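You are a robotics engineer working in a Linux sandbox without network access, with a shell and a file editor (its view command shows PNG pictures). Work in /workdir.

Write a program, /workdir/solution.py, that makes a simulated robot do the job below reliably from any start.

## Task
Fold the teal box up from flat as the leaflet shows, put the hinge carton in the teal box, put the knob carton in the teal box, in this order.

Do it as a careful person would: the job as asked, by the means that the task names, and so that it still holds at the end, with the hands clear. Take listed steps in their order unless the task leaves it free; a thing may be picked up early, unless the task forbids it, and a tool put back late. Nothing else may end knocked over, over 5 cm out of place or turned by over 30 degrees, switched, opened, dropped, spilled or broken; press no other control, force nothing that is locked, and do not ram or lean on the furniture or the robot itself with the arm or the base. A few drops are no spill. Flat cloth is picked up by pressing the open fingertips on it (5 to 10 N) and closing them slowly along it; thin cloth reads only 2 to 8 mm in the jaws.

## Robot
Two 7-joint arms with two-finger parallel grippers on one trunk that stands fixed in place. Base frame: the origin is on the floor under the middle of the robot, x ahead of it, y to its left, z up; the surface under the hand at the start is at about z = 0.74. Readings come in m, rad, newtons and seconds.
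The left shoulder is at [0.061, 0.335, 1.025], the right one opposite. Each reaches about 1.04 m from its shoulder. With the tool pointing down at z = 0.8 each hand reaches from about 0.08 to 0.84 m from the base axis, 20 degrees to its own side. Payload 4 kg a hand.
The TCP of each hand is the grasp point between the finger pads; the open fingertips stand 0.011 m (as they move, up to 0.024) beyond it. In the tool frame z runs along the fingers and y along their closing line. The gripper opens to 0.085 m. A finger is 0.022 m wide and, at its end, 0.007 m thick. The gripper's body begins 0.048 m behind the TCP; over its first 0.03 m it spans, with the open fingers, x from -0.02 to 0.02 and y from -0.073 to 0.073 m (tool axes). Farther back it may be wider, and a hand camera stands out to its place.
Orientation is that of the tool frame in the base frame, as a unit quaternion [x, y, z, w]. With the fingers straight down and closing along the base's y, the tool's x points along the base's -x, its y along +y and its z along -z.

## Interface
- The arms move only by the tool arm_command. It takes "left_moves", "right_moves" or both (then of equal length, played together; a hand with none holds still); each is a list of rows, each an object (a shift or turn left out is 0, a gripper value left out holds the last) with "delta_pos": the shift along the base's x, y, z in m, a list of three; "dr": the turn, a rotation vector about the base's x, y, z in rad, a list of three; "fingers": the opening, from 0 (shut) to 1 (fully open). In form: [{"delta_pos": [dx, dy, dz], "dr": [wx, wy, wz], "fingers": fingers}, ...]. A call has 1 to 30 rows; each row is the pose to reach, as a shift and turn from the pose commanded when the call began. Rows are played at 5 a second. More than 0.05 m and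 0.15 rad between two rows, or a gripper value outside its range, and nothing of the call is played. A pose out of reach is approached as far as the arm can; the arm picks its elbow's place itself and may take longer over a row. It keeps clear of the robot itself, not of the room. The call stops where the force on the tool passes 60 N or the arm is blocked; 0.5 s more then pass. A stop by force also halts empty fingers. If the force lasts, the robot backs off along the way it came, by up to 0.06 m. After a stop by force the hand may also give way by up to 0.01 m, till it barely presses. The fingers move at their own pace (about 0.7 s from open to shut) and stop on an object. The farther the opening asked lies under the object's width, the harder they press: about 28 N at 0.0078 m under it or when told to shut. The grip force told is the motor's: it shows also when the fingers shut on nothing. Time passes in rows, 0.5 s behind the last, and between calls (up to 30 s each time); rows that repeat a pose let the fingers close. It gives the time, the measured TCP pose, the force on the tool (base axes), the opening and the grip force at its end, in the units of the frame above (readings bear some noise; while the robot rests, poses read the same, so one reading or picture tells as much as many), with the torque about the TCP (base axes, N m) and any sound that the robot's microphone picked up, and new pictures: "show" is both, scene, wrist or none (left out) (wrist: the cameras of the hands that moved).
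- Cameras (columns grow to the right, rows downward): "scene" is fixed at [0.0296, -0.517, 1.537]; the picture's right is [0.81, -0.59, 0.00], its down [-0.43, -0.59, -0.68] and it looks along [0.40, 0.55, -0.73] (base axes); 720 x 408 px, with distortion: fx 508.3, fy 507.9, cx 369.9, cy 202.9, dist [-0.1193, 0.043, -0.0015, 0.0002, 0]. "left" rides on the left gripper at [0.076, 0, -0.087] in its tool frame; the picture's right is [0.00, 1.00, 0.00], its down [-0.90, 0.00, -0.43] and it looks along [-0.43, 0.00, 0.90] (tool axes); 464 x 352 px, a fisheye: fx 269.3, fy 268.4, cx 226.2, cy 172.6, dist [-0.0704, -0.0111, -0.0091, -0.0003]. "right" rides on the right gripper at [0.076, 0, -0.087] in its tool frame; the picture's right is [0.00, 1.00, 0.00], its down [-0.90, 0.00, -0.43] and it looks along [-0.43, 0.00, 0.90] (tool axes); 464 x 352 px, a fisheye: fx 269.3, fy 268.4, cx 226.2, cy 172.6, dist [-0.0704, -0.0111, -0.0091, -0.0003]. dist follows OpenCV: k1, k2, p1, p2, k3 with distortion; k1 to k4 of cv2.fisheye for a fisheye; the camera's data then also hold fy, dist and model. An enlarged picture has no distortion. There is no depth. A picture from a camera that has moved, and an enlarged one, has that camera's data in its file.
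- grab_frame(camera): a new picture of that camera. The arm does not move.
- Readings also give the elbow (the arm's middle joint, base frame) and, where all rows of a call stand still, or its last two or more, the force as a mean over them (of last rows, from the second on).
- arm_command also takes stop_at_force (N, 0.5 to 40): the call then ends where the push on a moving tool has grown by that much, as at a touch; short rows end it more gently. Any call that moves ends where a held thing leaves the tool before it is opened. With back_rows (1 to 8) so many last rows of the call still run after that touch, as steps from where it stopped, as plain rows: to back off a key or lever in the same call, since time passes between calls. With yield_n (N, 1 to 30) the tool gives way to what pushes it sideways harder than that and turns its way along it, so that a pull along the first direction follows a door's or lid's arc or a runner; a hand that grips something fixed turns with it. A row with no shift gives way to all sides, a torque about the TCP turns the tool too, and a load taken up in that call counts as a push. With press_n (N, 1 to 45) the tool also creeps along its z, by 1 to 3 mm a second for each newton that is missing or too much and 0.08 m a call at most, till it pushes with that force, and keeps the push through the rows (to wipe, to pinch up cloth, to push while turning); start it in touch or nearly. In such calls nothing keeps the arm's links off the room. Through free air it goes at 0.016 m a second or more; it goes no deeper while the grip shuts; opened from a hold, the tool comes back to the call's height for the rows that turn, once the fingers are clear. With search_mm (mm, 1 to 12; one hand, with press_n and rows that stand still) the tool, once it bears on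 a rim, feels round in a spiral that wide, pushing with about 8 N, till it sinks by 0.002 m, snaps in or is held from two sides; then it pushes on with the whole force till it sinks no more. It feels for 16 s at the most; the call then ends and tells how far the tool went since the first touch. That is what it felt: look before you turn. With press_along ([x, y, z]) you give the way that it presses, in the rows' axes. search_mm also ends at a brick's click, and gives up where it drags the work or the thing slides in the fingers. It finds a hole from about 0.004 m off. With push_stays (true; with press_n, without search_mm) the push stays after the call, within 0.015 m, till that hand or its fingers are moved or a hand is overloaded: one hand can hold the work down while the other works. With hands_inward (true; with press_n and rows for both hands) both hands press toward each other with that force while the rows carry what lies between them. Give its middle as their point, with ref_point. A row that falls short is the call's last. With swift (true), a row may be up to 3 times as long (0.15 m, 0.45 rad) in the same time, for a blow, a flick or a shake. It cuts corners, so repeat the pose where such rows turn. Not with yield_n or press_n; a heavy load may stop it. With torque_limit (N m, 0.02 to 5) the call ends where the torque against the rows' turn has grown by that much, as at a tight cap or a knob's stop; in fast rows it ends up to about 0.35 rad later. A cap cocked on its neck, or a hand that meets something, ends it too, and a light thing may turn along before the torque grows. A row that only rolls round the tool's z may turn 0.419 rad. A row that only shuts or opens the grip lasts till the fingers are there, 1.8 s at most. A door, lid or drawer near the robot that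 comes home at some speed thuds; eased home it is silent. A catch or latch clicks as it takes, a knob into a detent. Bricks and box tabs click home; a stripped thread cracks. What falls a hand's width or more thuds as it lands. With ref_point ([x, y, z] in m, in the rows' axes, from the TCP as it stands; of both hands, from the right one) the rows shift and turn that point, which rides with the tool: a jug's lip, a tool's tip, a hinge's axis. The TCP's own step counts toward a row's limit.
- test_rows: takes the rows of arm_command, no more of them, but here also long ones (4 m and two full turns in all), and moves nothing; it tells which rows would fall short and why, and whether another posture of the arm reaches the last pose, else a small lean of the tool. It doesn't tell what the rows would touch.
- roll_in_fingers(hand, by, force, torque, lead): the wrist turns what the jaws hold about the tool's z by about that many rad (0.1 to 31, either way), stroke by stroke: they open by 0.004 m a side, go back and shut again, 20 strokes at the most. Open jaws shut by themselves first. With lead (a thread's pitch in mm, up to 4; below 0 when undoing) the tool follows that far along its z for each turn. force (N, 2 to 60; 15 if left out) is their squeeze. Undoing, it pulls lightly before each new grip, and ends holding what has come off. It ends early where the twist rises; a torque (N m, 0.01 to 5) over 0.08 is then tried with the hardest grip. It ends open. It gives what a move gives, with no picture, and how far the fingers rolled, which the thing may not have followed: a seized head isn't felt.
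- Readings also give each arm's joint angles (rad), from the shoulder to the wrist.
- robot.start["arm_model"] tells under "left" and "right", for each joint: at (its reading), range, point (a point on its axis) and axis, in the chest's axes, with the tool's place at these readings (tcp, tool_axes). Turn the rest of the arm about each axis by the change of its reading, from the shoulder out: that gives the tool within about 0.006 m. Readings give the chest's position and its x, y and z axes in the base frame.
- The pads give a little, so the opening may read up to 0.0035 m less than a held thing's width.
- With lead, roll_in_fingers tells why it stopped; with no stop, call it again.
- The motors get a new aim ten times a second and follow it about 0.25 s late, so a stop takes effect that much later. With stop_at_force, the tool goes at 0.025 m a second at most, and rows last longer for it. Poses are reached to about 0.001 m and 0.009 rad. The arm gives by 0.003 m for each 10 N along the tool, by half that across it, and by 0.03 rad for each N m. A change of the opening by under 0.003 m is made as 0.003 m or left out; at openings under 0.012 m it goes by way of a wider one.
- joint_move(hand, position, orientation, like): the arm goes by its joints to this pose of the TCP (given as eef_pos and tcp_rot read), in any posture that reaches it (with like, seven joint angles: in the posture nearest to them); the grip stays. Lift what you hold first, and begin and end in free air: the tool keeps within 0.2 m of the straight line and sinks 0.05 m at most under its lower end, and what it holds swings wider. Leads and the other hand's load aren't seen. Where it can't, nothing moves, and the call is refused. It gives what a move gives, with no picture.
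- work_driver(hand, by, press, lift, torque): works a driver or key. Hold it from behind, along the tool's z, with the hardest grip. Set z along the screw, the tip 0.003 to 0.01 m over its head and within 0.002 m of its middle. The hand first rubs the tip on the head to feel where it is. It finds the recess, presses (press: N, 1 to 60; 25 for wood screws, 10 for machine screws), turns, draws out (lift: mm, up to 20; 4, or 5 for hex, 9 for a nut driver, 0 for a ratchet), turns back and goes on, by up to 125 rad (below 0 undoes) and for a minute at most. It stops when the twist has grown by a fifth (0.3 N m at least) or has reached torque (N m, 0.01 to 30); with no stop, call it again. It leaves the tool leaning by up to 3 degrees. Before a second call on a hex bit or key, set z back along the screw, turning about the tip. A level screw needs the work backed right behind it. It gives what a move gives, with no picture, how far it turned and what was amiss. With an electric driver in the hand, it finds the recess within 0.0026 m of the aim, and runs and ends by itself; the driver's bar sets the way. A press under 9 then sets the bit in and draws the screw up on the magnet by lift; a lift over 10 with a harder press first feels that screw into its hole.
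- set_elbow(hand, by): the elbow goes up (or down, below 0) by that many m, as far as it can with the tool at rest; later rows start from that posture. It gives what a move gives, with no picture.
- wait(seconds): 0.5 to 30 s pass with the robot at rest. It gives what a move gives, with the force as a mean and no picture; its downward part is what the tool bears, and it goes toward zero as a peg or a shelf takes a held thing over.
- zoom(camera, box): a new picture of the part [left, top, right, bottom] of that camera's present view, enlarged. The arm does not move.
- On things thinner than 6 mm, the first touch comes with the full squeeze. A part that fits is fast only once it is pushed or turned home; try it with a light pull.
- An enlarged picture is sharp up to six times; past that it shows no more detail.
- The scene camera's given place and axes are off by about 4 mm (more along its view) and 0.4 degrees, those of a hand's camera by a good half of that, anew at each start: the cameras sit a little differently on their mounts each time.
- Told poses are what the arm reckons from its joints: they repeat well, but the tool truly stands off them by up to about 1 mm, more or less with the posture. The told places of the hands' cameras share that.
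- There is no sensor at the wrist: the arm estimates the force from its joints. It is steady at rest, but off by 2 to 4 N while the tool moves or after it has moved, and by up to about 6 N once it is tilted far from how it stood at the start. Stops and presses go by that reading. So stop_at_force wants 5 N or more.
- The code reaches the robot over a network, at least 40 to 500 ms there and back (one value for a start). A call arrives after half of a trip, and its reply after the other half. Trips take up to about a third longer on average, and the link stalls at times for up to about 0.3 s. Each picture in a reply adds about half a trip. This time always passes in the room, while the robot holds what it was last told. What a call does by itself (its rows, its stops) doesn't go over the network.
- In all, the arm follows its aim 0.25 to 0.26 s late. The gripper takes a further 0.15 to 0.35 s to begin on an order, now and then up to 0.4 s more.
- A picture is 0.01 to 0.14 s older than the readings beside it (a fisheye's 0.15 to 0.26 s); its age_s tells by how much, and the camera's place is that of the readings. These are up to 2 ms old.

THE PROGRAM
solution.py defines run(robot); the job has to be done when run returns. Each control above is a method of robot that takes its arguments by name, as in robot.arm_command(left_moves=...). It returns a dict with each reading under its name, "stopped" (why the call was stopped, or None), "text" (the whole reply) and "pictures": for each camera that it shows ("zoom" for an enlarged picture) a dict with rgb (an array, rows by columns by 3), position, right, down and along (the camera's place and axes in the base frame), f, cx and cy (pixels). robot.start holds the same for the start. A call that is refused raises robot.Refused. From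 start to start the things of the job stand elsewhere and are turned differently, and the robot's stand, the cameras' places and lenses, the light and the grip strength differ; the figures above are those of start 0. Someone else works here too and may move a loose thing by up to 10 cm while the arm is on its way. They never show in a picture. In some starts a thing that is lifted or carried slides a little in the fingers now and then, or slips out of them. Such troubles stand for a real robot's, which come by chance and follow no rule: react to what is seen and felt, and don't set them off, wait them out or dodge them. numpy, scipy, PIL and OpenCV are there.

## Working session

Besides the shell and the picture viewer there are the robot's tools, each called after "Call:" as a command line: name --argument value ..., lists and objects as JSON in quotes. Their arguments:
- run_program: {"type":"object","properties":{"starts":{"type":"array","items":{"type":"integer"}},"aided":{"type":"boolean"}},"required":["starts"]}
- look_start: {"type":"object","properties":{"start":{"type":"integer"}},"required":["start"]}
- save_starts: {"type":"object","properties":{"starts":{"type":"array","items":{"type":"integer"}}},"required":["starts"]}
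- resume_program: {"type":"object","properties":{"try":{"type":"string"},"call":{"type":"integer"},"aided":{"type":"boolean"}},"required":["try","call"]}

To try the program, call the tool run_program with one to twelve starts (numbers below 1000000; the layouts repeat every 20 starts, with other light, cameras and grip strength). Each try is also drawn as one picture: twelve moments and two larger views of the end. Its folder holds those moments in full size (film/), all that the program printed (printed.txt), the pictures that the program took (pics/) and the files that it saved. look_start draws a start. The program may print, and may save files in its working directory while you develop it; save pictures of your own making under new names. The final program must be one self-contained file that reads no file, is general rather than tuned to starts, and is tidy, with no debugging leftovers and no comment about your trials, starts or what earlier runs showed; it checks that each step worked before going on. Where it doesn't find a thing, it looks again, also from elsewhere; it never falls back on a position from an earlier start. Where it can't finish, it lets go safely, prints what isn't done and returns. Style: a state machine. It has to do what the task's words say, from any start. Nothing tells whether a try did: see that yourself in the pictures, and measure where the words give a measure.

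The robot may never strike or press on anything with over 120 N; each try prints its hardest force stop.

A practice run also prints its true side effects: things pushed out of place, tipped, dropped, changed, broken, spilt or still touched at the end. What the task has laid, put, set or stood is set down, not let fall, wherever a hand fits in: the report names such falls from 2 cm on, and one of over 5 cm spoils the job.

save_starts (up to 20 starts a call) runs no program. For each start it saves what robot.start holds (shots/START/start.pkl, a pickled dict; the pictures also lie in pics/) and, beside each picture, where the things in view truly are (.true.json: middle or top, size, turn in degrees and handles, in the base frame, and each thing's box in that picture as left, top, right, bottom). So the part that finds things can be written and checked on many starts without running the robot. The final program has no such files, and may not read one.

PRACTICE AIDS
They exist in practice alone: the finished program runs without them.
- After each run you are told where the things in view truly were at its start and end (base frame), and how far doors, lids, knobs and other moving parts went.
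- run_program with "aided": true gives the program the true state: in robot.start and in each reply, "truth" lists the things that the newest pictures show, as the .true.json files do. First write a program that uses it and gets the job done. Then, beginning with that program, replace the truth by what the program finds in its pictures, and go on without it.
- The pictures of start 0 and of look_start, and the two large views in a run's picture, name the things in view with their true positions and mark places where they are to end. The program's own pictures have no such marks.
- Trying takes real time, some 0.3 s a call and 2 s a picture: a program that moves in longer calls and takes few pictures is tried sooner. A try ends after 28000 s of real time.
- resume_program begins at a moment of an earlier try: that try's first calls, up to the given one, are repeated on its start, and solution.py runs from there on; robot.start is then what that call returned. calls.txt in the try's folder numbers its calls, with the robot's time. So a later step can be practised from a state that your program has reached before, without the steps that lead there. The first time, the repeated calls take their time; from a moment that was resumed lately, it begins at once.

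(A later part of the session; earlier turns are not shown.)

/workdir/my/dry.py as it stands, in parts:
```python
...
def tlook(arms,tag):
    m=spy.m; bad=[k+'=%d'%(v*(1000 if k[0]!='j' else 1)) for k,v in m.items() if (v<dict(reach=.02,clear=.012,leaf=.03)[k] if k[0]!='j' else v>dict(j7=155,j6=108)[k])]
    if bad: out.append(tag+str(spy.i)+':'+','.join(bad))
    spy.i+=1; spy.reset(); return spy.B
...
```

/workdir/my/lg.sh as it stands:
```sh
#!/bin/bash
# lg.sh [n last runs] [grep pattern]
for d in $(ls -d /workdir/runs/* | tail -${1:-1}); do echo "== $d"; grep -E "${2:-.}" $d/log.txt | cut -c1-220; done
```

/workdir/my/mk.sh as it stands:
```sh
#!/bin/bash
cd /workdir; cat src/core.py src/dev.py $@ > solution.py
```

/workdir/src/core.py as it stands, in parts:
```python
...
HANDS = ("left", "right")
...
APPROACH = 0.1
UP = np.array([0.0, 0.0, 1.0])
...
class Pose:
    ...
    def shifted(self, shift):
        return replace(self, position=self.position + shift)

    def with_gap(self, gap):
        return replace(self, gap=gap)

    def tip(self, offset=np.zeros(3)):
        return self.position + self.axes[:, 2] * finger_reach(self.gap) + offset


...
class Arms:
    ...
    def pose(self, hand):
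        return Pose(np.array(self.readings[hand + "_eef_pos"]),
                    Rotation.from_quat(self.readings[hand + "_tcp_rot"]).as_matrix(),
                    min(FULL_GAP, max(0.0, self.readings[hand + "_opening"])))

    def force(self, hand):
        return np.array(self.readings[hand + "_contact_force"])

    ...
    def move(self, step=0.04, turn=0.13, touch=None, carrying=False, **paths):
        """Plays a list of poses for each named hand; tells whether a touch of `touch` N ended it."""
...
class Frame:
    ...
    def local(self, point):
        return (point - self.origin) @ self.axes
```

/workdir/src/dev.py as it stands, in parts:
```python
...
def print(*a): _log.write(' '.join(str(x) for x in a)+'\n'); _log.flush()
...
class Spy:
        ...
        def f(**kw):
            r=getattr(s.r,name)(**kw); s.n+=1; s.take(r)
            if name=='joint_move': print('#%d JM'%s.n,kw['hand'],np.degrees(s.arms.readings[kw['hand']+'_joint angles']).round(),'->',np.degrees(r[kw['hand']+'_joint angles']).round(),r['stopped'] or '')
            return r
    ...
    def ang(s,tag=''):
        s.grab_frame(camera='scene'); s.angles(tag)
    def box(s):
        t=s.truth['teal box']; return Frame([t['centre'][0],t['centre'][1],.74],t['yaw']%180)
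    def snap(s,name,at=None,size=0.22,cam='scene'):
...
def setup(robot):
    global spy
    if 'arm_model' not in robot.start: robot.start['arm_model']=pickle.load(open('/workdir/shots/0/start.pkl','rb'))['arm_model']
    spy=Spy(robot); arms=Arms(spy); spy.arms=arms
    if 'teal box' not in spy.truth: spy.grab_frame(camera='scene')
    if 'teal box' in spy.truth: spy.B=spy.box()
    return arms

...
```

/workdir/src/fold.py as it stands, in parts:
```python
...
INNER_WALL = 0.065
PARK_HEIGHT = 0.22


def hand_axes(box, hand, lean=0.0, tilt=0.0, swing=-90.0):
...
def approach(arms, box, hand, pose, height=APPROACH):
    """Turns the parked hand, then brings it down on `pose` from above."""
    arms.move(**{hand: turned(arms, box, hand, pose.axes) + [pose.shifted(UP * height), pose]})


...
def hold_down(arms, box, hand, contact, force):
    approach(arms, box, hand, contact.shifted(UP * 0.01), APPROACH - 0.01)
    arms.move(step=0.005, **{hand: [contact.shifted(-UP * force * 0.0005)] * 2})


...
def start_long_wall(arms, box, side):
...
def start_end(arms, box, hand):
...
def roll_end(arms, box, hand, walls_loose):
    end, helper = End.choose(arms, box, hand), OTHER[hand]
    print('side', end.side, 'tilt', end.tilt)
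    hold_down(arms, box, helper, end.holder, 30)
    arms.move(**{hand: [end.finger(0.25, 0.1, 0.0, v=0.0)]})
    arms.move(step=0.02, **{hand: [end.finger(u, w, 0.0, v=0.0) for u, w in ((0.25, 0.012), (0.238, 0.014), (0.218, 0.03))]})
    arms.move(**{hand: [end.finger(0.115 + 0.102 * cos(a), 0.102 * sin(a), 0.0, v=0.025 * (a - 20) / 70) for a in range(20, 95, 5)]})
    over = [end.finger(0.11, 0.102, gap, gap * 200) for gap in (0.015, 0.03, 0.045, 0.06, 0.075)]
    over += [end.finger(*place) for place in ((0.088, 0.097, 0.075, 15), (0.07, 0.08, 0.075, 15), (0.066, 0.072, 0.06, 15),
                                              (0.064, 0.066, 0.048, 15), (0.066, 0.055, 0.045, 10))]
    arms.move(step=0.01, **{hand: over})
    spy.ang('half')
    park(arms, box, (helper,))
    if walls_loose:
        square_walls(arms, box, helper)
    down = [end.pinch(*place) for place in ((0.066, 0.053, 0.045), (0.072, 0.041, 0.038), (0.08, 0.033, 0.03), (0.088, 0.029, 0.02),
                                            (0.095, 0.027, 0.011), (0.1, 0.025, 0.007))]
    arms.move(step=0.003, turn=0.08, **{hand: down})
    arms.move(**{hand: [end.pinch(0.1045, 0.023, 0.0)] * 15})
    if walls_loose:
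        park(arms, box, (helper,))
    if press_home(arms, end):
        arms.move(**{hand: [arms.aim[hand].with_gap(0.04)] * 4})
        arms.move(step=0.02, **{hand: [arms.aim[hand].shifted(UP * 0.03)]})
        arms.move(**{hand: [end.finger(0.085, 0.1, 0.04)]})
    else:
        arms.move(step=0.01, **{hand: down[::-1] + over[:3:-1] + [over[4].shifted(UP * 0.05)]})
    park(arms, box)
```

```bash
cd /workdir && my/lg.sh 4 | grep -v -E "^\(|^depth"
```

```text
== /workdir/runs/041_start0
#1 JM left [ 15.  21. -24.  77.   9.  83. 142.] -> [ 29.  20.  -3.  78.   1.  83. -31.] 
#2 JM right [-44.  38. -86.  91.  38.  87. 137.] -> [-11.  15. -21.  92.   5.  75. -10.] 
  > LOOK flat #8 d0,0,-0.0 
  > LOOK bit #23 d0,-3,-0.0  Fw=19
  > LOOK wall #38 d0,0,-0.0  Fw=85 LFe=-8 RFe=-8
  > LOOK bit #53 d-1,1,-0.0  Fw=82 LFe=-8 Nw=16 RFe=-8
  > LOOK wall #66 d0,-1,-1.0  Fw=82 LFe=-8 LNe=-8 Nw=85 RFe=-8 RNe=-8
  > LOOK ear #80 d1,1,-0.0  Fw=76 LFe=-8 LNe=-8 Nw=85 RFe=80 RNe=-8
#90 JM right [ 44.   5.  22. 114.  -2.  61. -65.] -> [ 49.   5.  29. 114.  -3.  61. -64.] 
  > LOOK ear #93 d0,0,-0.0  Fw=74 LFe=82 LNe=-8 Nw=85 RFe=80 RNe=-8
#103 JM right [ 49.   5.  29. 114.  -3.  61. -63.] -> [ 49.   5.  29. 114.  -3.  61. -63.] 
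  > LOOK ear #106 d-1,-1,-0.0  Fw=74 LFe=82 LNe=79 Nw=77 RFe=80 RNe=-8
#116 JM right [ 42.   5.  21. 114.  -2.  62. -64.] -> [ 47.   5.  26. 114.  -3.  62. -64.] 
  > LOOK ear #119 d0,-1,1.0  Fw=74 LFe=82 LNe=79 Nw=75 RFe=80 RNe=82
#131 JM right [ 49.   5.  29. 114.  -3.  62. -61.] -> [ 49.   5.  29. 114.  -3.  62. -61.] 
  > LOOK endbit #134 d0,0,-0.0  Fw=74 LFe=82 LNe=79 Liw=26 Nw=75 RFe=80 RNe=82
side -1 tilt 10
  > half d1,0,-0.0  Fw=74 LFe=94 LNe=94 Liw=98 Low=91 Lwt=12 Nw=75 RFe=80 RNe=82
#145 JM right [ 49.   5.  29. 114.  -3.  61. -62.] -> [ 49.   5.  29. 114.  -3.  61. -62.] 
#153 JM right [ 45.   5.  25. 114.  -2.  61. -62.] -> [ 45.   5.  25. 114.  -2.  61. -62.] 
  > press gap 0.006 F 36 d0,3,-0.0  Fw=91 LFe=90 LNe=90 Liw=112 Low=90 Lwt=68 Nw=91 RFe=76 RNe=79
#159 l:105,-27,17.5 e0,-2,19 F-5,12,32 o9.6  heard: click, click
  > press gap 0.009 F 32 d0,4,-0.0  Fw=88 LFe=90 LNe=90 Liw=93 Low=90 Lwt=88 Nw=91 RFe=76 RNe=79
#168 JM right [ 45.   5.  25. 114.  -2.  61. -62.] -> [ 45.   5.  25. 114.  -2.  61. -62.] 
  > LOOK end #171 d0,4,-0.0  Fw=88 LFe=90 LNe=90 Liw=93 Low=90 Lwt=86 Nw=91 RFe=76 RNe=79
#184 JM right [ 47.   5.  27. 114.  -3.  61. -62.] -> [ 47.   5.  27. 114.  -3.  61. -62.] 
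  > LOOK endbit #187 d3,-2,-1.0  Fw=88 LFe=90 LNe=90 Liw=93 Low=90 Lwt=86 Nw=91 RFe=76 RNe=79 Riw=23
side 1 tilt 10
  > half d8,-4,-2.0  Fw=88 LFe=90 LNe=90 Liw=93 Low=90 Lwt=86 Nw=89 RFe=76 RNe=80 Riw=24 Row=1 Rwt=-2
#201 r:-102,25,23.2 e2,1,26 F-1,-2,2 o6.0  stops so far: 1, the hardest at 61 N stopped in row 11 (right hand): the force on the tool passed its limit at 61 N (the readings are from after th
EXC Setback('stopped in row 11 (right hand): the force on the tool passed its limit at 61 N (the readings are from after the stop); the commanded pose is now the measured one') [('go', 609), ('roll_end', 586), ('press_ho
== /workdir/runs/041_start6
#1 JM left [-33.  38. -65.  89.  35.  75. 144.] -> [ -8.  25. -17.  90.   8.  66. -11.] 
#2 JM right [ -21.   23.   23.   74.   -9.   84. -137.] -> [-37.  23.  -1.  74.   0.  84.  35.] 
  > LOOK flat #8 d0,0,-0.0 
  > LOOK bit #24 d2,3,-0.0  Fw=18
  > LOOK wall #39 d0,0,-0.0  Fw=84 LFe=-5 RFe=-5
#51 l:0,48,43.7 e0,0,1 F1,1,0 o60.0 r:-10,-15,6.8 e5,-17,24 F-5,-12,29 c4
#52 l:0,101,42.9 e0,0,1 F0,1,0 o60.0 r:-10,-15,6.8 e5,-17,24 F-5,-12,29 c10
  > LOOK bit #58 d0,14,-0.0  Fw=83 LFe=-5 RFe=-5
  > LOOK wall #71 d0,0,-0.0  Fw=83 LFe=-5 RFe=-5
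  > LOOK ear #85 d0,0,-0.0  Fw=77 LFe=-5 RFe=80
  > LOOK ear #97 d1,0,-0.0  Fw=75 LFe=81 RFe=80
  > LOOK ear #109 d0,-4,-1.0  Fw=75 LFe=81 RFe=80
  > LOOK ear #121 d0,-12,9.0  Fw=75 LFe=81 Nw=1 RFe=80
  > LOOK endbit #136 d1,-1,-0.0  Fw=75 LFe=81 Liw=29 Nw=1 RFe=80
side -1 tilt 10
  > half d1,-1,-0.0  Fw=75 LFe=91 Liw=99 Low=90 Lwt=11 Nw=1 RFe=80
#144 r:-25,11,99.8 e0,0,0 F0,0,0 c11
#155 l:105,-29,18.7 e1,-4,20 F-2,5,33 o9.6  heard: click, click
  > press gap 0.006 F 33 d0,3,-0.0  Fw=91 LFe=90 Liw=98 Low=90 Lwt=82 Nw=1 RFe=76
  > LOOK end #166 d0,4,-0.0  Fw=91 LFe=90 Liw=97 Low=90 Lwt=82 Nw=1 RFe=76
  > LOOK endbit #180 d2,0,-0.0  Fw=91 LFe=90 Liw=97 Low=90 Lwt=82 Nw=1 RFe=76 Riw=23 Rwt=1
side -1 tilt 10
  > half d3,-2,-0.0  Fw=87 LFe=90 Liw=97 Low=90 Lwt=82 Nw=1 RFe=80 Riw=29 Row=12 Rwt=1
  > press gap 0.006 F 25 d2,-5,-1.0  Fw=88 LFe=90 Liw=97 Low=90 Lwt=82 Nw=1 RFe=86 Riw=29 Row=1 Rwt=1
  > press gap 0.009 F 23 d2,-5,-1.0  Fw=88 LFe=90 Liw=97 Low=90 Lwt=82 Nw=1 RFe=85 Riw=29 Rwt=1
  > press gap 0.003 F 25 d10,-22,-9.0 tilt1 Fw=91 LFe=90 Liw=97 Low=90 Lwt=82 Nw=1 RFe=81 RNe=1 Riw=29 Row=6 Rwt=1
  > press gap 0.007 F 25 d10,-20,-9.0  Fw=91 LFe=90 LNe=1 Liw=97 Low=90 Lwt=82 Nw=1 RFe=80 Riw=29 Rwt=1
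  > press gap 0.009 F 25 d10,-20,-9.0  Fw=91 LFe=90 LNe=1 Liw=97 Low=90 Lwt=82 Nw=1 RFe=80 Riw=29 Rwt=1
  > LOOK end #220 d11,-21,-10.0  Fw=91 LFe=90 LNe=1 Liw=97 Low=90 Lwt=82 Nw=1 RFe=80 Riw=28 Row=7 Rwt=1
== /workdir/runs/041_start7
#1 JM left [  6.  23. -36.  81.  14.  80. 138.] -> [ 29.  19.  -1.  83.   0.  78. -30.] 
#2 JM right [-25.  43. -60.  78.  37.  80. 145.] -> [  0.  30. -10.  79.   6.  71. -10.] 
  > LOOK flat #8 d0,0,-0.0 
  > LOOK bit #23 d-1,-2,-1.0  Fw=19
#29 l:43,19,2.6 e0,0,13 F2,5,23 r:-41,-38,36.6 e-1,-5,7 F-2,-6,10 c11
  > LOOK wall #38 d0,0,0.0  Fw=84 LFe=-5 RFe=-5
  > LOOK bit #54 d1,3,0.0  Fw=83 LFe=-5 Nw=17 RFe=-5
  > LOOK wall #67 d0,-3,-1.0  Fw=83 LFe=-5 LNe=-1 Nw=84 RFe=-5 RNe=-1
  > LOOK ear #81 d1,0,0.0  Fw=76 LFe=-5 LNe=-1 Nw=84 RFe=80 RNe=-1
  > LOOK ear #93 d0,0,0.0  Fw=74 LFe=80 LNe=-1 Nw=84 RFe=80 RNe=-1
  > LOOK ear #105 d0,0,0.0  Fw=74 LFe=80 LNe=79 Nw=76 RFe=79 RNe=-1
  > LOOK ear #117 d0,-2,1.0  Fw=74 LFe=79 LNe=79 Nw=74 RFe=79 RNe=84
  > LOOK endbit #132 d0,-1,0.0  Fw=74 LFe=79 LNe=79 Liw=28 Nw=74 RFe=79 RNe=84
side -1 tilt 10
  > half d0,-1,0.0  Fw=74 LFe=93 LNe=93 Liw=99 Low=91 Lwt=11 Nw=74 RFe=79 RNe=84
#151 l:105,-29,19.2 e1,-4,21 F-1,4,29 o9.7  heard: click, click
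  > press gap 0.006 F 29 d0,2,0.0  Fw=90 LFe=90 LNe=90 Liw=100 Low=90 Lwt=81 Nw=90 RFe=77 RNe=82
  > LOOK end #162 d1,3,0.0  Fw=90 LFe=90 LNe=90 Liw=100 Low=90 Lwt=79 Nw=90 RFe=77 RNe=82
  > LOOK endbit #177 d3,-1,-1.0  Fw=90 LFe=90 LNe=90 Liw=100 Low=90 Lwt=79 Nw=90 RFe=77 RNe=82 Riw=26
side -1 tilt 10
  > half d4,-1,0.0  Fw=88 LFe=90 LNe=90 Liw=100 Low=90 Lwt=79 Nw=90 RFe=80 RNe=83 Riw=27 Row=4 Rwt=-2
  > press gap 0.006 F 29 d4,0,-2.0  Fw=88 LFe=90 LNe=90 Liw=100 Low=90 Lwt=79 Nw=91 RFe=85 RNe=84 Riw=27 Row=1 Rwt=-2
  > press gap 0.009 F 29 d5,-1,-2.0  Fw=88 LFe=90 LNe=90 Liw=100 Low=90 Lwt=79 Nw=91 RFe=84 RNe=84 Riw=27 Rwt=-1
  > press gap 0.003 F 27 d7,-7,-5.0 tilt1 Fw=91 LFe=90 LNe=90 Liw=100 Low=90 Lwt=79 Nw=91 RFe=86 RNe=84 Riw=27 Row=1 Rwt=-1
  > press gap 0.007 F 30 d5,-4,-4.0  Fw=91 LFe=90 LNe=90 Liw=100 Low=90 Lwt=79 Nw=91 RFe=83 RNe=84 Riw=27 Rwt=-1
  > press gap 0.009 F 30 d6,-3,-4.0  Fw=91 LFe=90 LNe=90 Liw=100 Low=90 Lwt=79 Nw=91 RFe=82 RNe=84 Riw=27 Rwt=-1
  > LOOK end #217 d7,-4,-4.0  Fw=91 LFe=90 LNe=90 Liw=100 Low=90 Lwt=79 Nw=91 RFe=80 RNe=84 Riw=27 Row=3 Rwt=-1
== /workdir/runs/041_start9
#1 JM left [ 40.  18.  -5.  84.   2.  78. 135.] -> [ 46.  18.   3.  84.  -1.  78. -43.] 
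#2 JM right [  33.   41.   71.   86.  -38.   81. -141.] -> [-15.  28. -15.  84.   7.  69.  -1.] 
#6 JM right [-15.  -8. -30. 125.  -5.  62. -53.] -> [-41. -12. -50. 125. -10.  63. -44.] 
  > LOOK flat #9 d0,0,-0.0 
#22 JM right [-38. -11. -48. 125.  -9.  63. -45.] -> [-41. -12. -50. 125. -10.  63. -44.] 
  > LOOK bit #25 d0,-1,-0.0  Fw=19
#38 JM right [-36. -10. -46. 125.  -9.  63. -46.] -> [-42. -12. -50. 125. -10.  63. -43.] 
  > LOOK wall #41 d0,0,-0.0  Fw=85 LFe=-10 RFe=-10
#55 JM right [-43. -12. -51. 125. -10.  63. -43.] -> [-43. -12. -51. 125. -11.  63. -43.] 
  > LOOK bit #58 d-1,3,-0.0  Fw=83 LFe=-10 Nw=18 RFe=-10
#69 JM right [-46. -13. -53. 125. -12.  64. -41.] -> [-43. -12. -51. 125. -11.  64. -43.] 
  > LOOK wall #72 d0,-5,2.0  Fw=83 LFe=-10 LNe=-1 Nw=83 RFe=-10 RNe=-1
#84 JM right [-103.   10. -126.  124.    9.   62.  -66.] -> [-39. -10. -48. 124.  -8.  63. -43.] 
  > LOOK ear #87 d0,0,-0.0  Fw=77 LFe=-10 LNe=-1 Nw=83 RFe=79 RNe=-1
#97 JM right [-42. -11. -50. 124.  -9.  63. -41.] -> [-42. -11. -50. 124.  -9.  63. -41.] 
  > LOOK ear #100 d0,0,-0.0  Fw=74 LFe=82 LNe=-1 Nw=83 RFe=79 RNe=-1
#110 JM right [-44. -10. -51. 124.  -9.  63. -41.] -> [-40. -10. -49. 124.  -8.  63. -42.] 
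  > LOOK ear #113 d0,0,-0.0  Fw=74 LFe=82 LNe=78 Nw=76 RFe=79 RNe=-1
#119 l:25,-13,4.9 e0,-1,16 F1,7,30 r:-146,38,37.4 e0,-1,0 F1,-1,0 c11
#123 JM right [-42. -10. -50. 124.  -9.  63. -42.] -> [-39. -10. -48. 124.  -8.  63. -43.] 
  > LOOK ear #126 d-1,-1,-0.0  Fw=74 LFe=82 LNe=78 Nw=74 RFe=79 RNe=81
#138 JM right [-24.  -8. -36. 125.  -6.  62. -47.] -> [-38. -10. -47. 124.  -8.  63. -43.] 
  > LOOK endbit #141 d0,0,-0.0  Fw=74 LFe=82 LNe=78 Liw=26 Nw=74 RFe=79 RNe=81
side -1 tilt 10
  > half d0,0,-0.0  Fw=74 LFe=92 LNe=92 Liw=98 Low=90 Lwt=12 Nw=74 RFe=79 RNe=81
#152 JM right [-23.  -8. -36. 125.  -5.  62. -47.] -> [-37. -10. -46. 124.  -8.  63. -43.] 
#160 JM right [-44. -11. -51. 124. -10.  63. -40.] -> [-42. -10. -50. 124.  -9.  63. -41.] 
#162 l:105,-26,17.7 e0,-1,19 F0,10,40 o9.6  heard: click, click
  > press gap 0.006 F 40 d0,4,1.0  Fw=89 LFe=90 LNe=90 Liw=94 Low=90 Lwt=87 Nw=90 RFe=77 RNe=80
#171 JM right [-42. -10. -50. 124.  -9.  63. -41.] -> [-40. -10. -48. 124.  -8.  63. -42.] 
  > LOOK end #174 d0,5,-0.0  Fw=89 LFe=90 LNe=90 Liw=94 Low=90 Lwt=86 Nw=90 RFe=77 RNe=80
#186 JM right [-35. -10. -45. 125.  -8.  63. -43.] -> [-39. -11. -48. 125.  -9.  63. -42.] 
  > LOOK endbit #189 d4,-1,-1.0  Fw=89 LFe=90 LNe=90 Liw=94 Low=90 Lwt=86 Nw=90 RFe=77 RNe=80 Riw=22 Rwt=-1
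side 1 tilt 25
  > half d9,-4,-1.0  Fw=88 LFe=90 LNe=90 Liw=94 Low=90 Lwt=86 Nw=89 RFe=78 RNe=81 Riw=25 Row=2 Rwt=-2
#203 r:-107,26,20.6 e-2,2,23 F0,-3,1 o6.0  stops so far: 1, the hardest at 68 N stopped in row 10 (right hand): the force on the tool passed its limit at 68 N (the readings are from after th
EXC Setback('stopped in row 10 (right hand): the force on the tool passed its limit at 68 N (the readings are from after the stop); the commanded pose is now the measured one') [('go', 609), ('roll_end', 586), ('press_ho
```

```bash
cd /workdir && grep -E "^\(|^depth" runs/041_start6/log.txt | head -8; cat > my/h.py <<'E'
def run(robot):
    arms=setup(robot); box=spy.B; spy.verbose=True; spy.fine=True
    for h in HANDS: arms.aim[h]=arms.aim[h].with_gap(0)
    try: go(arms,box)
    except Exception as e:
        import traceback; print('EXC',repr(e)[:100],[ (f.name,f.lineno) for f in traceback.extract_tb(e.__traceback__)][1:])
E
cat > my/e2.py <<'E'
def go(arms,box):
    start_long_wall(arms,box,1); spy.ang('x')
E
my/mk.sh src/fold.py my/h.py my/e2.py
```

```text
((0, 22, 25), 'left')
depth=20.1 missing -1.0
(18, 'right')
((0, 22, 25), 'left')
depth=38.0 missing 16.7
(18, 'left')
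depth=15.1 missing -0.5
depth=13.0 missing 1.3
```

Call:
resume_program --try "041_start6" --call 39 --aided true

```text
start 6: the program ran to its end; ended at 138 s after 14 calls; force stops 0; side effects: none; picture: runs/042_start6/film.png
truly, at the start (base frame, m): teal box middle [0.562, 0.113, 0.741], turned -119.0 degrees; hinge carton middle [0.572, 0.388, 0.754], turned -83.0 degrees; teal box inside top [0.565, 0.111, 0.743], turned -119.0 degrees; knob carton middle [0.686, -0.31, 0.754], turned 40.0 degrees; teal box left front ear middle [0.543, 0.278, 0.741], turned to 0.0 degrees (shut 90.0, open 0.0); teal box left outer wall middle [0.63, 0.236, 0.741], turned to 0.0 degrees (shut 90.0, open 0.0); teal box left wall top middle [0.647, 0.266, 0.741], turned to 0.0 degrees (shut 90.0, open 0.0); teal box front wall middle [0.476, 0.161, 0.741], turned to 0.0 degrees (shut 90.0, open 0.0); teal box left inner wall middle [0.663, 0.296, 0.741], turned to 0.0 degrees (shut 90.0, open 0.0); teal box left back ear middle [0.712, 0.184, 0.741], turned to 0.0 degrees (shut 90.0, open 0.0); teal box back wall middle [0.647, 0.066, 0.741], turned to 0.0 degrees (shut 90.0, open 0.0); teal box right front ear middle [0.412, 0.042, 0.741], turned to 0.0 degrees (shut 90.0, open 0.0); teal box right outer wall middle [0.494, -0.009, 0.741], turned to 0.0 degrees (shut 90.0, open 0.0); teal box right wall top middle [0.477, -0.04, 0.741], turned to 0.0 degrees (shut 90.0, open 0.0); leaflet middle [0.856, 0.092, 0.873], turned -90.0 degrees; teal box right back ear middle [0.581, -0.052, 0.741], turned to 0.0 degrees (shut 90.0, open 0.0)
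truly, at the end (base frame, m): teal box middle [0.56, 0.116, 0.741], turned -119.0 degrees; hinge carton middle [0.572, 0.388, 0.754], turned -83.0 degrees; teal box inside top [0.564, 0.114, 0.743], turned -119.0 degrees; knob carton middle [0.686, -0.31, 0.754], turned 40.0 degrees; teal box right back ear middle [0.558, -0.037, 0.771], turned to -5.1 degrees (shut 90.0, open 0.0); teal box left back ear middle [0.689, 0.199, 0.771], turned to -5.1 degrees (shut 90.0, open 0.0); teal box right wall top middle [0.475, -0.036, 0.742], turned to 0.1 degrees (shut 90.0, open 0.0); teal box left wall top middle [0.645, 0.269, 0.742], turned to -0.0 degrees (shut 90.0, open 0.0); teal box right outer wall middle [0.492, -0.006, 0.742], turned to 0.0 degrees (shut 90.0, open 0.0); teal box left outer wall middle [0.628, 0.239, 0.742], turned to 0.0 degrees (shut 90.0, open 0.0); teal box right inner wall middle [0.458, -0.066, 0.742], turned to 0.0 degrees (shut 90.0, open 0.0); teal box left inner wall middle [0.662, 0.299, 0.742], turned to -0.0 degrees (shut 90.0, open 0.0); teal box left front ear middle [0.542, 0.281, 0.749], turned to 0.0 degrees (shut 90.0, open 0.0); teal box right front ear middle [0.411, 0.045, 0.749], turned to 0.0 degrees (shut 90.0, open 0.0); teal box back wall middle [0.621, 0.082, 0.773], turned to 83.5 degrees (shut 90.0, open 0.0); teal box front wall middle [0.475, 0.164, 0.749], turned to 14.2 degrees (shut 90.0, open 0.0)
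truly, parts that move: teal box left front ear turns from 90 (shut) to 0 (open) degrees: 0 at the start, 0 to 0 on the way, 0 at the end; teal box left outer wall turns from 90 (shut) to 0 (open) degrees: 0 at the start, 0 to 0.1 on the way, 0 at the end; teal box left wall top turns from 90 (shut) to 0 (open) degrees: 0 at the start, -0.1 to 0 on the way, -0 at the end; teal box front wall turns from 90 (shut) to 0 (open) degrees: 0 at the start, 0 to 38 on the way, 14.2 at the end; teal box left inner wall turns from 90 (shut) to 0 (open) degrees: 0 at the start, 0 to 0 on the way, -0 at the end; teal box left back ear turns from 90 (shut) to 0 (open) degrees: 0 at the start, -16.8 to 0 on the way, -5.1 at the end; teal box back wall turns from 90 (shut) to 0 (open) degrees: 0 at the start, 0 to 142.4 on the way, 83.5 at the end; teal box right front ear turns from 90 (shut) to 0 (open) degrees: 0 at the start, 0 to 0 on the way, 0 at the end
```

```bash
cd /workdir && my/lg.sh
```

```text
== /workdir/runs/042_start6
((0, 22, 25), 'left')
#1 l:0,108,102.7 e0,0,0 F0,2,0 o60.0 
#2 r:-16,-22,17.4 e0,0,0 F-1,2,-1 
#3 r:-14,-23,7.1 e2,-1,18 F-11,4,25 
#4 r:-14,-23,7.0 e2,-5,18 F-9,-1,24 
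#5 l:0,107,13.0 e-1,0,0 F1,1,1 o60.0 r:-14,-23,7.0 e2,-5,18 F-9,-1,24 
#6 l:0,108,3.1 e0,0,2 F0,3,6 o60.4 r:-14,-23,7.0 e2,-5,18 F-9,-1,24 
#7 l:1,92,2.8 e1,10,-3 F2,15,3 o62.0 r:-12,-26,7.0 e3,-8,18 F-6,-3,22 
#8 l:1,91,2.5 e1,13,-3 F2,20,4 o62.4 r:-12,-26,7.0 e3,-12,19 F-6,-7,23 
depth=21.9 missing -1.4
#9 l:1,74,41.3 e1,9,-1 F3,17,6 o62.0 r:-12,-27,6.9 e4,-13,19 F-4,-7,23 c36
#10 l:0,101,41.7 e1,0,-1 F0,2,0 o60.0 r:-12,-27,6.9 e4,-13,19 F-4,-7,23 
#11 l:0,101,99.7 e0,0,0 F1,1,0 o60.0 r:-16,-13,99.6 e0,1,0 F0,1,-2 
#12 l:170,0,219.3 e0,0,-1 F2,0,0 r:-169,0,220.4 e0,0,0 F-1,-1,0 
#13 l:169,0,219.3 e0,0,-1 F2,1,1 r:-169,0,220.0 e0,0,0 F-1,-1,-1 
  > x d0,0,-0.0  Fw=83.5 LFe=-5.1 Nw=14.2 RFe=-5.1
```

```bash
cd /workdir && sed -n 39,53p runs/041_start6/calls.txt | tr '\n' ';'; cat > my/e2.py <<'E'
def go(arms,box):
    for h in HANDS: print(h,box.local(arms.pose(h).tip())*1000,arms.force(h)@box.axes)
    spy.ang('x'); spy.snap('w',cam='left')
E
my/mk.sh src/fold.py my/h.py my/e2.py
```

```text
39 105.7 s grab_frame;40 111.1 s arm_command;41 114.0 s arm_command;42 116.4 s arm_command;43 117.5 s arm_command;44 119.2 s arm_command;45 121.0 s arm_command;46 123.6 s arm_command;47 125.0 s arm_command;48 126.3 s arm_command;49 127.7 s arm_command;50 129.0 s arm_command;51 131.8 s arm_command;52 134.0 s arm_command;53 135.7 s arm_command;
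```

Call:
resume_program --try "041_start6" --call 46 --aided true

```text
start 6: the program ran to its end; ended at 125 s after 2 calls; force stops 0; side effects: kit box is still touched; kit box front is still touched; picture: runs/043_start6/film.png
truly, at the start (base frame, m): teal box middle [0.562, 0.113, 0.741], turned -119.0 degrees; hinge carton middle [0.572, 0.388, 0.754], turned -83.0 degrees; teal box inside top [0.565, 0.111, 0.743], turned -119.0 degrees; knob carton middle [0.686, -0.31, 0.754], turned 40.0 degrees; teal box left front ear middle [0.543, 0.278, 0.741], turned to 0.0 degrees (shut 90.0, open 0.0); teal box left outer wall middle [0.63, 0.236, 0.741], turned to 0.0 degrees (shut 90.0, open 0.0); teal box left wall top middle [0.647, 0.266, 0.741], turned to 0.0 degrees (shut 90.0, open 0.0); teal box front wall middle [0.476, 0.161, 0.741], turned to 0.0 degrees (shut 90.0, open 0.0); teal box left inner wall middle [0.663, 0.296, 0.741], turned to 0.0 degrees (shut 90.0, open 0.0); teal box left back ear middle [0.712, 0.184, 0.741], turned to 0.0 degrees (shut 90.0, open 0.0); teal box back wall middle [0.647, 0.066, 0.741], turned to 0.0 degrees (shut 90.0, open 0.0); teal box right front ear middle [0.412, 0.042, 0.741], turned to 0.0 degrees (shut 90.0, open 0.0); teal box right outer wall middle [0.494, -0.009, 0.741], turned to 0.0 degrees (shut 90.0, open 0.0); teal box right wall top middle [0.477, -0.04, 0.741], turned to 0.0 degrees (shut 90.0, open 0.0); leaflet middle [0.856, 0.092, 0.873], turned -90.0 degrees; teal box right back ear middle [0.581, -0.052, 0.741], turned to 0.0 degrees (shut 90.0, open 0.0)
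truly, at the end (base frame, m): teal box middle [0.566, 0.115, 0.741], turned -119.0 degrees; hinge carton middle [0.572, 0.388, 0.754], turned -83.0 degrees; teal box inside top [0.57, 0.113, 0.743], turned -119.0 degrees; knob carton middle [0.686, -0.31, 0.754], turned 40.0 degrees; teal box front wall middle [0.48, 0.163, 0.741], turned to -0.0 degrees (shut 90.0, open 0.0); teal box back wall middle [0.628, 0.081, 0.773], turned to 83.2 degrees (shut 90.0, open 0.0); teal box right back ear middle [0.565, -0.038, 0.771], turned to -5.1 degrees (shut 90.0, open 0.0); teal box right outer wall middle [0.498, -0.007, 0.742], turned to 0.1 degrees (shut 90.0, open 0.0); teal box right front ear middle [0.416, 0.044, 0.742], turned to 0.0 degrees (shut 90.0, open 0.0); teal box right wall top middle [0.482, -0.038, 0.742], turned to 0.0 degrees (shut 90.0, open 0.0); teal box left back ear middle [0.695, 0.198, 0.771], turned to -5.1 degrees (shut 90.0, open 0.0); teal box left outer wall middle [0.634, 0.238, 0.742], turned to 0.0 degrees (shut 90.0, open 0.0); teal box right inner wall middle [0.465, -0.068, 0.742], turned to 0.0 degrees (shut 90.0, open 0.0); teal box left wall top middle [0.651, 0.268, 0.742], turned to -0.0 degrees (shut 90.0, open 0.0); teal box left inner wall middle [0.667, 0.298, 0.742], turned to -0.0 degrees (shut 90.0, open 0.0); leaflet middle [0.856, 0.092, 0.873], turned -90.0 degrees
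truly, parts that move: teal box left front ear turns from 90 (shut) to 0 (open) degrees: 0 at the start, 0 to 0 on the way, 0 at the end; teal box left outer wall turns from 90 (shut) to 0 (open) degrees: 0 at the start, 0 to 0 on the way, 0 at the end; teal box left wall top turns from 90 (shut) to 0 (open) degrees: 0 at the start, 0 to 0 on the way, -0 at the end; teal box front wall turns from 90 (shut) to 0 (open) degrees: 0 at the start, 0 to 0 on the way, -0 at the end; teal box left inner wall turns from 90 (shut) to 0 (open) degrees: 0 at the start, 0 to 0 on the way, -0 at the end; teal box left back ear turns from 90 (shut) to 0 (open) degrees: 0 at the start, -5.1 to 0 on the way, -5.1 at the end; teal box back wall turns from 90 (shut) to 0 (open) degrees: 0 at the start, 0 to 84.2 on the way, 83.2 at the end; teal box right front ear turns from 90 (shut) to 0 (open) degrees: 0 at the start, 0 to 0 on the way, 0 at the end
```

```bash
cd /workdir && my/lg.sh
```

```text
== /workdir/runs/043_start6
left [-3.  87.5  6.3] [-0.1  0.4  1.7]
right [-15.8 -20.8   7.2] [-6.8 -3.6 22.8]
  > x d0,0,-0.0  Fw=83.2 LFe=-5.1 RFe=-5.1
  > w d0,0,-0.0  Fw=83.2 LFe=-5.1 RFe=-5.1
```

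```bash
cd /workdir && python3 - <<'E'
s=open('src/fold.py').read()
s=s.replace('''    approach(arms, box, hand, contact.shifted(UP * 0.01), APPROACH - 0.01)
    arms.move(step=0.005, **{hand: [contact.shifted(-UP * force * 0.0005)] * 2})
''','''    """Pins the box to the table with a straight push of `force` N."""
    approach(arms, box, hand, contact.shifted(UP * 0.01), APPROACH - 0.01)
    wanted = arms.force(hand) + UP * force
    arms.move(step=0.005, **{hand: [contact.shifted(-UP * force * GIVE)] * 2})
    for _ in range(3):
        excess = arms.force(hand) - wanted
        if np.linalg.norm(excess) < 4:
            break
        arms.move(**{hand: [arms.aim[hand].shifted(np.clip(excess * GIVE, -0.005, 0.005))]})
''')
s=s.replace("PARK_HEIGHT = 0.22\n","PARK_HEIGHT = 0.22\nGIVE = 0.00045            # how far an arm yields to a newton\n")
s=s.replace("((0.25, 0.012), (0.238, 0.014), (0.218, 0.03))","((0.25, 0.01), (0.24, 0.01), (0.229, 0.024), (0.216, 0.032))")
open('src/fold.py','w').write(s)
E
cat > my/e2.py <<'E'
def go(arms,box):
    box=tlook(arms,'x')
    start_end(arms,box,'right'); box=tlook(arms,'endbit')
    roll_end(arms,box,'right',False); box=tlook(arms,'end')
E
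my/mk.sh src/fold.py my/h.py my/e2.py
```

```text
(no output)
```

Call:
resume_program --try "041_start0" --call 171 --aided true

```text
start 0: the program ran to its end; ended at 409 s after 49 calls; force stops 0; side effects: none; picture: runs/044_start0/film.png
truly, at the start (base frame, m): teal box middle [0.465, -0.081, 0.741], turned 47.0 degrees; hinge carton middle [0.482, 0.276, 0.754], turned 142.0 degrees; teal box inside top [0.462, -0.079, 0.743], turned 47.0 degrees; knob carton middle [0.379, -0.346, 0.754], turned -152.0 degrees; teal box left front ear middle [0.444, -0.246, 0.741], turned to 0.0 degrees (shut 90.0, open 0.0); teal box left wall top middle [0.346, -0.209, 0.741], turned to 0.0 degrees (shut 90.0, open 0.0); teal box left outer wall middle [0.37, -0.184, 0.741], turned to 0.0 degrees (shut 90.0, open 0.0); teal box left inner wall middle [0.323, -0.234, 0.741], turned to 0.0 degrees (shut 90.0, open 0.0); teal box right back ear middle [0.486, 0.083, 0.741], turned to 0.0 degrees (shut 90.0, open 0.0); teal box front wall middle [0.537, -0.148, 0.741], turned to 0.0 degrees (shut 90.0, open 0.0); teal box back wall middle [0.393, -0.014, 0.741], turned to 0.0 degrees (shut 90.0, open 0.0); teal box right outer wall middle [0.561, 0.021, 0.741], turned to 0.0 degrees (shut 90.0, open 0.0); teal box right wall top middle [0.584, 0.047, 0.741], turned to 0.0 degrees (shut 90.0, open 0.0); teal box right inner wall middle [0.608, 0.072, 0.741], turned to 0.0 degrees (shut 90.0, open 0.0); teal box left back ear middle [0.302, -0.114, 0.741], turned to 0.0 degrees (shut 90.0, open 0.0); teal box right front ear middle [0.628, -0.049, 0.741], turned to 0.0 degrees (shut 90.0, open 0.0)
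truly, at the end (base frame, m): teal box middle [0.452, -0.097, 0.741], turned 46.0 degrees; hinge carton middle [0.482, 0.276, 0.754], turned 142.0 degrees; teal box inside top [0.449, -0.094, 0.743], turned 46.0 degrees; knob carton middle [0.379, -0.346, 0.754], turned -152.0 degrees; teal box right inner wall middle [0.543, -0.003, 0.804], turned to 76.8 degrees (shut 90.0, open 0.0); teal box left wall top middle [0.379, -0.173, 0.805], turned to 88.7 degrees (shut 90.0, open 0.0); teal box left outer wall middle [0.377, -0.175, 0.773], turned to 89.5 degrees (shut 90.0, open 0.0); teal box left inner wall middle [0.382, -0.17, 0.774], turned to 90.6 degrees (shut 90.0, open 0.0); teal box right back ear middle [0.5, 0.008, 0.773], turned to 82.9 degrees (shut 90.0, open 0.0); teal box left back ear middle [0.352, -0.146, 0.773], turned to 89.6 degrees (shut 90.0, open 0.0); teal box right front ear middle [0.555, -0.046, 0.773], turned to 82.9 degrees (shut 90.0, open 0.0); teal box left front ear middle [0.407, -0.199, 0.773], turned to 89.6 degrees (shut 90.0, open 0.0); teal box right outer wall middle [0.544, -0.002, 0.762], turned to 40.7 degrees (shut 90.0, open 0.0); leaflet middle [0.781, 0.004, 0.873], turned -92.0 degrees; teal box back wall middle [0.403, -0.05, 0.773], turned to 87.0 degrees (shut 90.0, open 0.0); teal box front wall middle [0.501, -0.144, 0.773], turned to 87.0 degrees (shut 90.0, open 0.0)
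truly, parts that move: teal box left front ear turns from 90 (shut) to 0 (open) degrees: 0 at the start, -20.4 to 156.1 on the way, 89.6 at the end; teal box left wall top turns from 90 (shut) to 0 (open) degrees: 0 at the start, 0 to 89.9 on the way, 88.7 at the end; teal box left outer wall turns from 90 (shut) to 0 (open) degrees: 0 at the start, 0 to 90.5 on the way, 89.5 at the end; teal box left inner wall turns from 90 (shut) to 0 (open) degrees: 0 at the start, 0 to 122.9 on the way, 90.6 at the end; teal box right back ear turns from 90 (shut) to 0 (open) degrees: 0 at the start, -20.9 to 155.6 on the way, 82.9 at the end; teal box front wall turns from 90 (shut) to 0 (open) degrees: 0 at the start, 0 to 143.8 on the way, 87 at the end; teal box back wall turns from 90 (shut) to 0 (open) degrees: 0 at the start, 0 to 143.9 on the way, 87 at the end; teal box right outer wall turns from 90 (shut) to 0 (open) degrees: 0 at the start, 0 to 91.1 on the way, 40.7 at the end
```

```bash
cd /workdir && my/lg.sh | grep -v JM
```

```text
== /workdir/runs/044_start0
  > LOOK x #3 d0,0,-0.0  Fw=85.3 LFe=83.5 LNe=83.5 Liw=77.3 Low=51.2 Lwt=33.2 RFe=79.3 RNe=81.4 Riw=1.1 Row=0.6 Rwt=1.2
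#4 l:25,-12,15.8 e0,-1,1 F-1,1,-2 
#5 l:23,-17,4.5 e-2,-5,13 F-6,3,19 
#6 l:23,-17,4.1 e0,-6,17 F-4,2,23 
#7 l:23,-17,3.9 e1,-6,19 F-2,3,26 
#8 l:23,-17,3.8 e1,-6,19 F-2,3,27 r:-218,10,106.7 e0,0,0 F0,-2,2 o60.4 
#9 l:23,-17,3.7 e1,-6,19 F-2,3,26 r:-217,10,16.7 e1,0,0 F-1,-2,1 o60.4 
#10 l:23,-17,3.7 e1,-7,19 F-2,2,26 r:-218,9,6.9 e0,-1,2 F-3,-3,9 o61.2 
#11 l:25,-17,3.7 e3,-7,19 F0,2,25 r:-203,11,8.4 e-5,1,-1 F-14,-2,1 o62.8 
depth=13.0 missing -0.2
#12 l:25,-17,3.7 e3,-7,19 F0,2,25 r:-165,10,63.6 e-1,0,1 F-3,-2,3 o60.8 
#13 l:25,-17,3.7 e3,-7,19 F0,2,25 r:-192,10,63.7 e0,0,1 F0,-2,2 o60.4 
#14 l:22,-10,100.0 e0,0,0 F1,0,0 r:-193,10,100.4 e-1,0,0 F-1,-2,1 o60.4 
#15 l:170,0,220.3 e1,0,0 F-3,-1,2 r:-170,0,220.5 e0,0,0 F-1,-1,0 
#16 l:170,0,220.2 e0,0,0 F-3,1,0 r:-170,0,220.4 e0,0,0 F0,-1,-1 
  > LOOK endbit #20 d3,3,-0.0  Fw=85.3 LFe=82.2 LNe=82.2 Liw=77.2 Low=45.3 Lwt=31.4 Nw=85.3 RFe=79.2 RNe=81.4 Riw=21.3 Rwt=1.8
side 1 tilt 18
#21 l:25,-12,15.4 e0,0,0 F-1,0,0 
#22 l:25,-13,3.8 e0,-1,12 F-1,7,19 
#23 l:25,-13,3.6 e0,-4,17 F0,5,26 
#24 l:25,-13,3.5 e0,-6,19 F1,4,28 
#25 l:25,-13,3.5 e-1,-8,20 F-1,2,29 
#26 l:25,-13,3.4 e-1,-8,20 F0,1,29 r:-250,11,103.7 e0,1,0 F-2,-2,0 
#27 l:26,-13,3.4 e0,-8,20 F1,0,28 r:-217,11,35.1 e-1,1,0 F-4,0,1 
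#28 l:26,-13,3.4 e0,-8,20 F1,0,28 r:-115,36,105.6 e0,1,0 F-3,-2,2 
#29 l:26,-13,3.4 e0,-8,20 F1,0,28 r:-88,35,55.8 e0,0,1 F0,-1,4 o45.6 c18
  > half d2,1,-1.0  Fw=82.6 LFe=82.1 LNe=79.3 Liw=86.1 Low=38.5 Lwt=31.4 Nw=83.8 RFe=89.9 RNe=89.9 Riw=96.9 Row=90.3 Rwt=15.2
#31 l:26,-4,100.8 e0,0,1 F-1,1,-1 c10
#32 l:170,0,219.8 e0,0,0 F-3,0,-1 
#33 l:170,0,220.2 e0,-1,0 F-2,0,-1 
#34 r:-104,25,33.8 e-1,0,2 F0,-1,8 o10.8 
#35 r:-104,25,33.4 e0,0,3 F-1,-2,12 o9.2 
#36 r:-104,25,29.5 e0,0,3 F-1,-2,11 o9.2 
#37 r:-104,23,15.4 e0,-2,18 F-6,-2,47 o9.6  heard: click, click
  > press gap 0.006 F 47 d0,-3,-0.0  Fw=86.9 LFe=82.7 LNe=82.8 Liw=76.8 Low=40.7 Lwt=31.4 Nw=86.9 RFe=89.6 RNe=89.6 Riw=90.9 Row=89.8 Rwt=89.5
#39 r:-104,22,17.1 e0,-1,2 F0,-2,6 o9.6 
#40 r:-105,21,18.6 e0,-1,2 F0,-1,0 o40.0 
#41 r:-104,22,47.6 e0,0,0 F-2,-2,1 o40.0 
#42 r:-104,35,103.4 e0,0,0 F-1,-2,0 o40.0 
#43 l:170,0,220.1 e1,-1,0 F-2,-1,-1 r:-104,35,102.9 e0,0,0 F-1,-2,0 o40.0 
#44 l:170,0,219.8 e0,0,0 F-2,2,-1 r:-169,0,220.2 e0,0,0 F0,-1,0 
#45 l:170,0,220.0 e0,0,0 F-2,2,0 r:-169,0,219.9 e0,0,0 F0,-1,0 
  > LOOK end #49 d-1,-4,-0.0  Fw=87.0 LFe=82.9 LNe=82.9 Liw=76.8 Low=40.7 Lwt=31.4 Nw=87.0 RFe=89.6 RNe=89.6 Riw=90.6 Row=89.5 Rwt=88.7
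```

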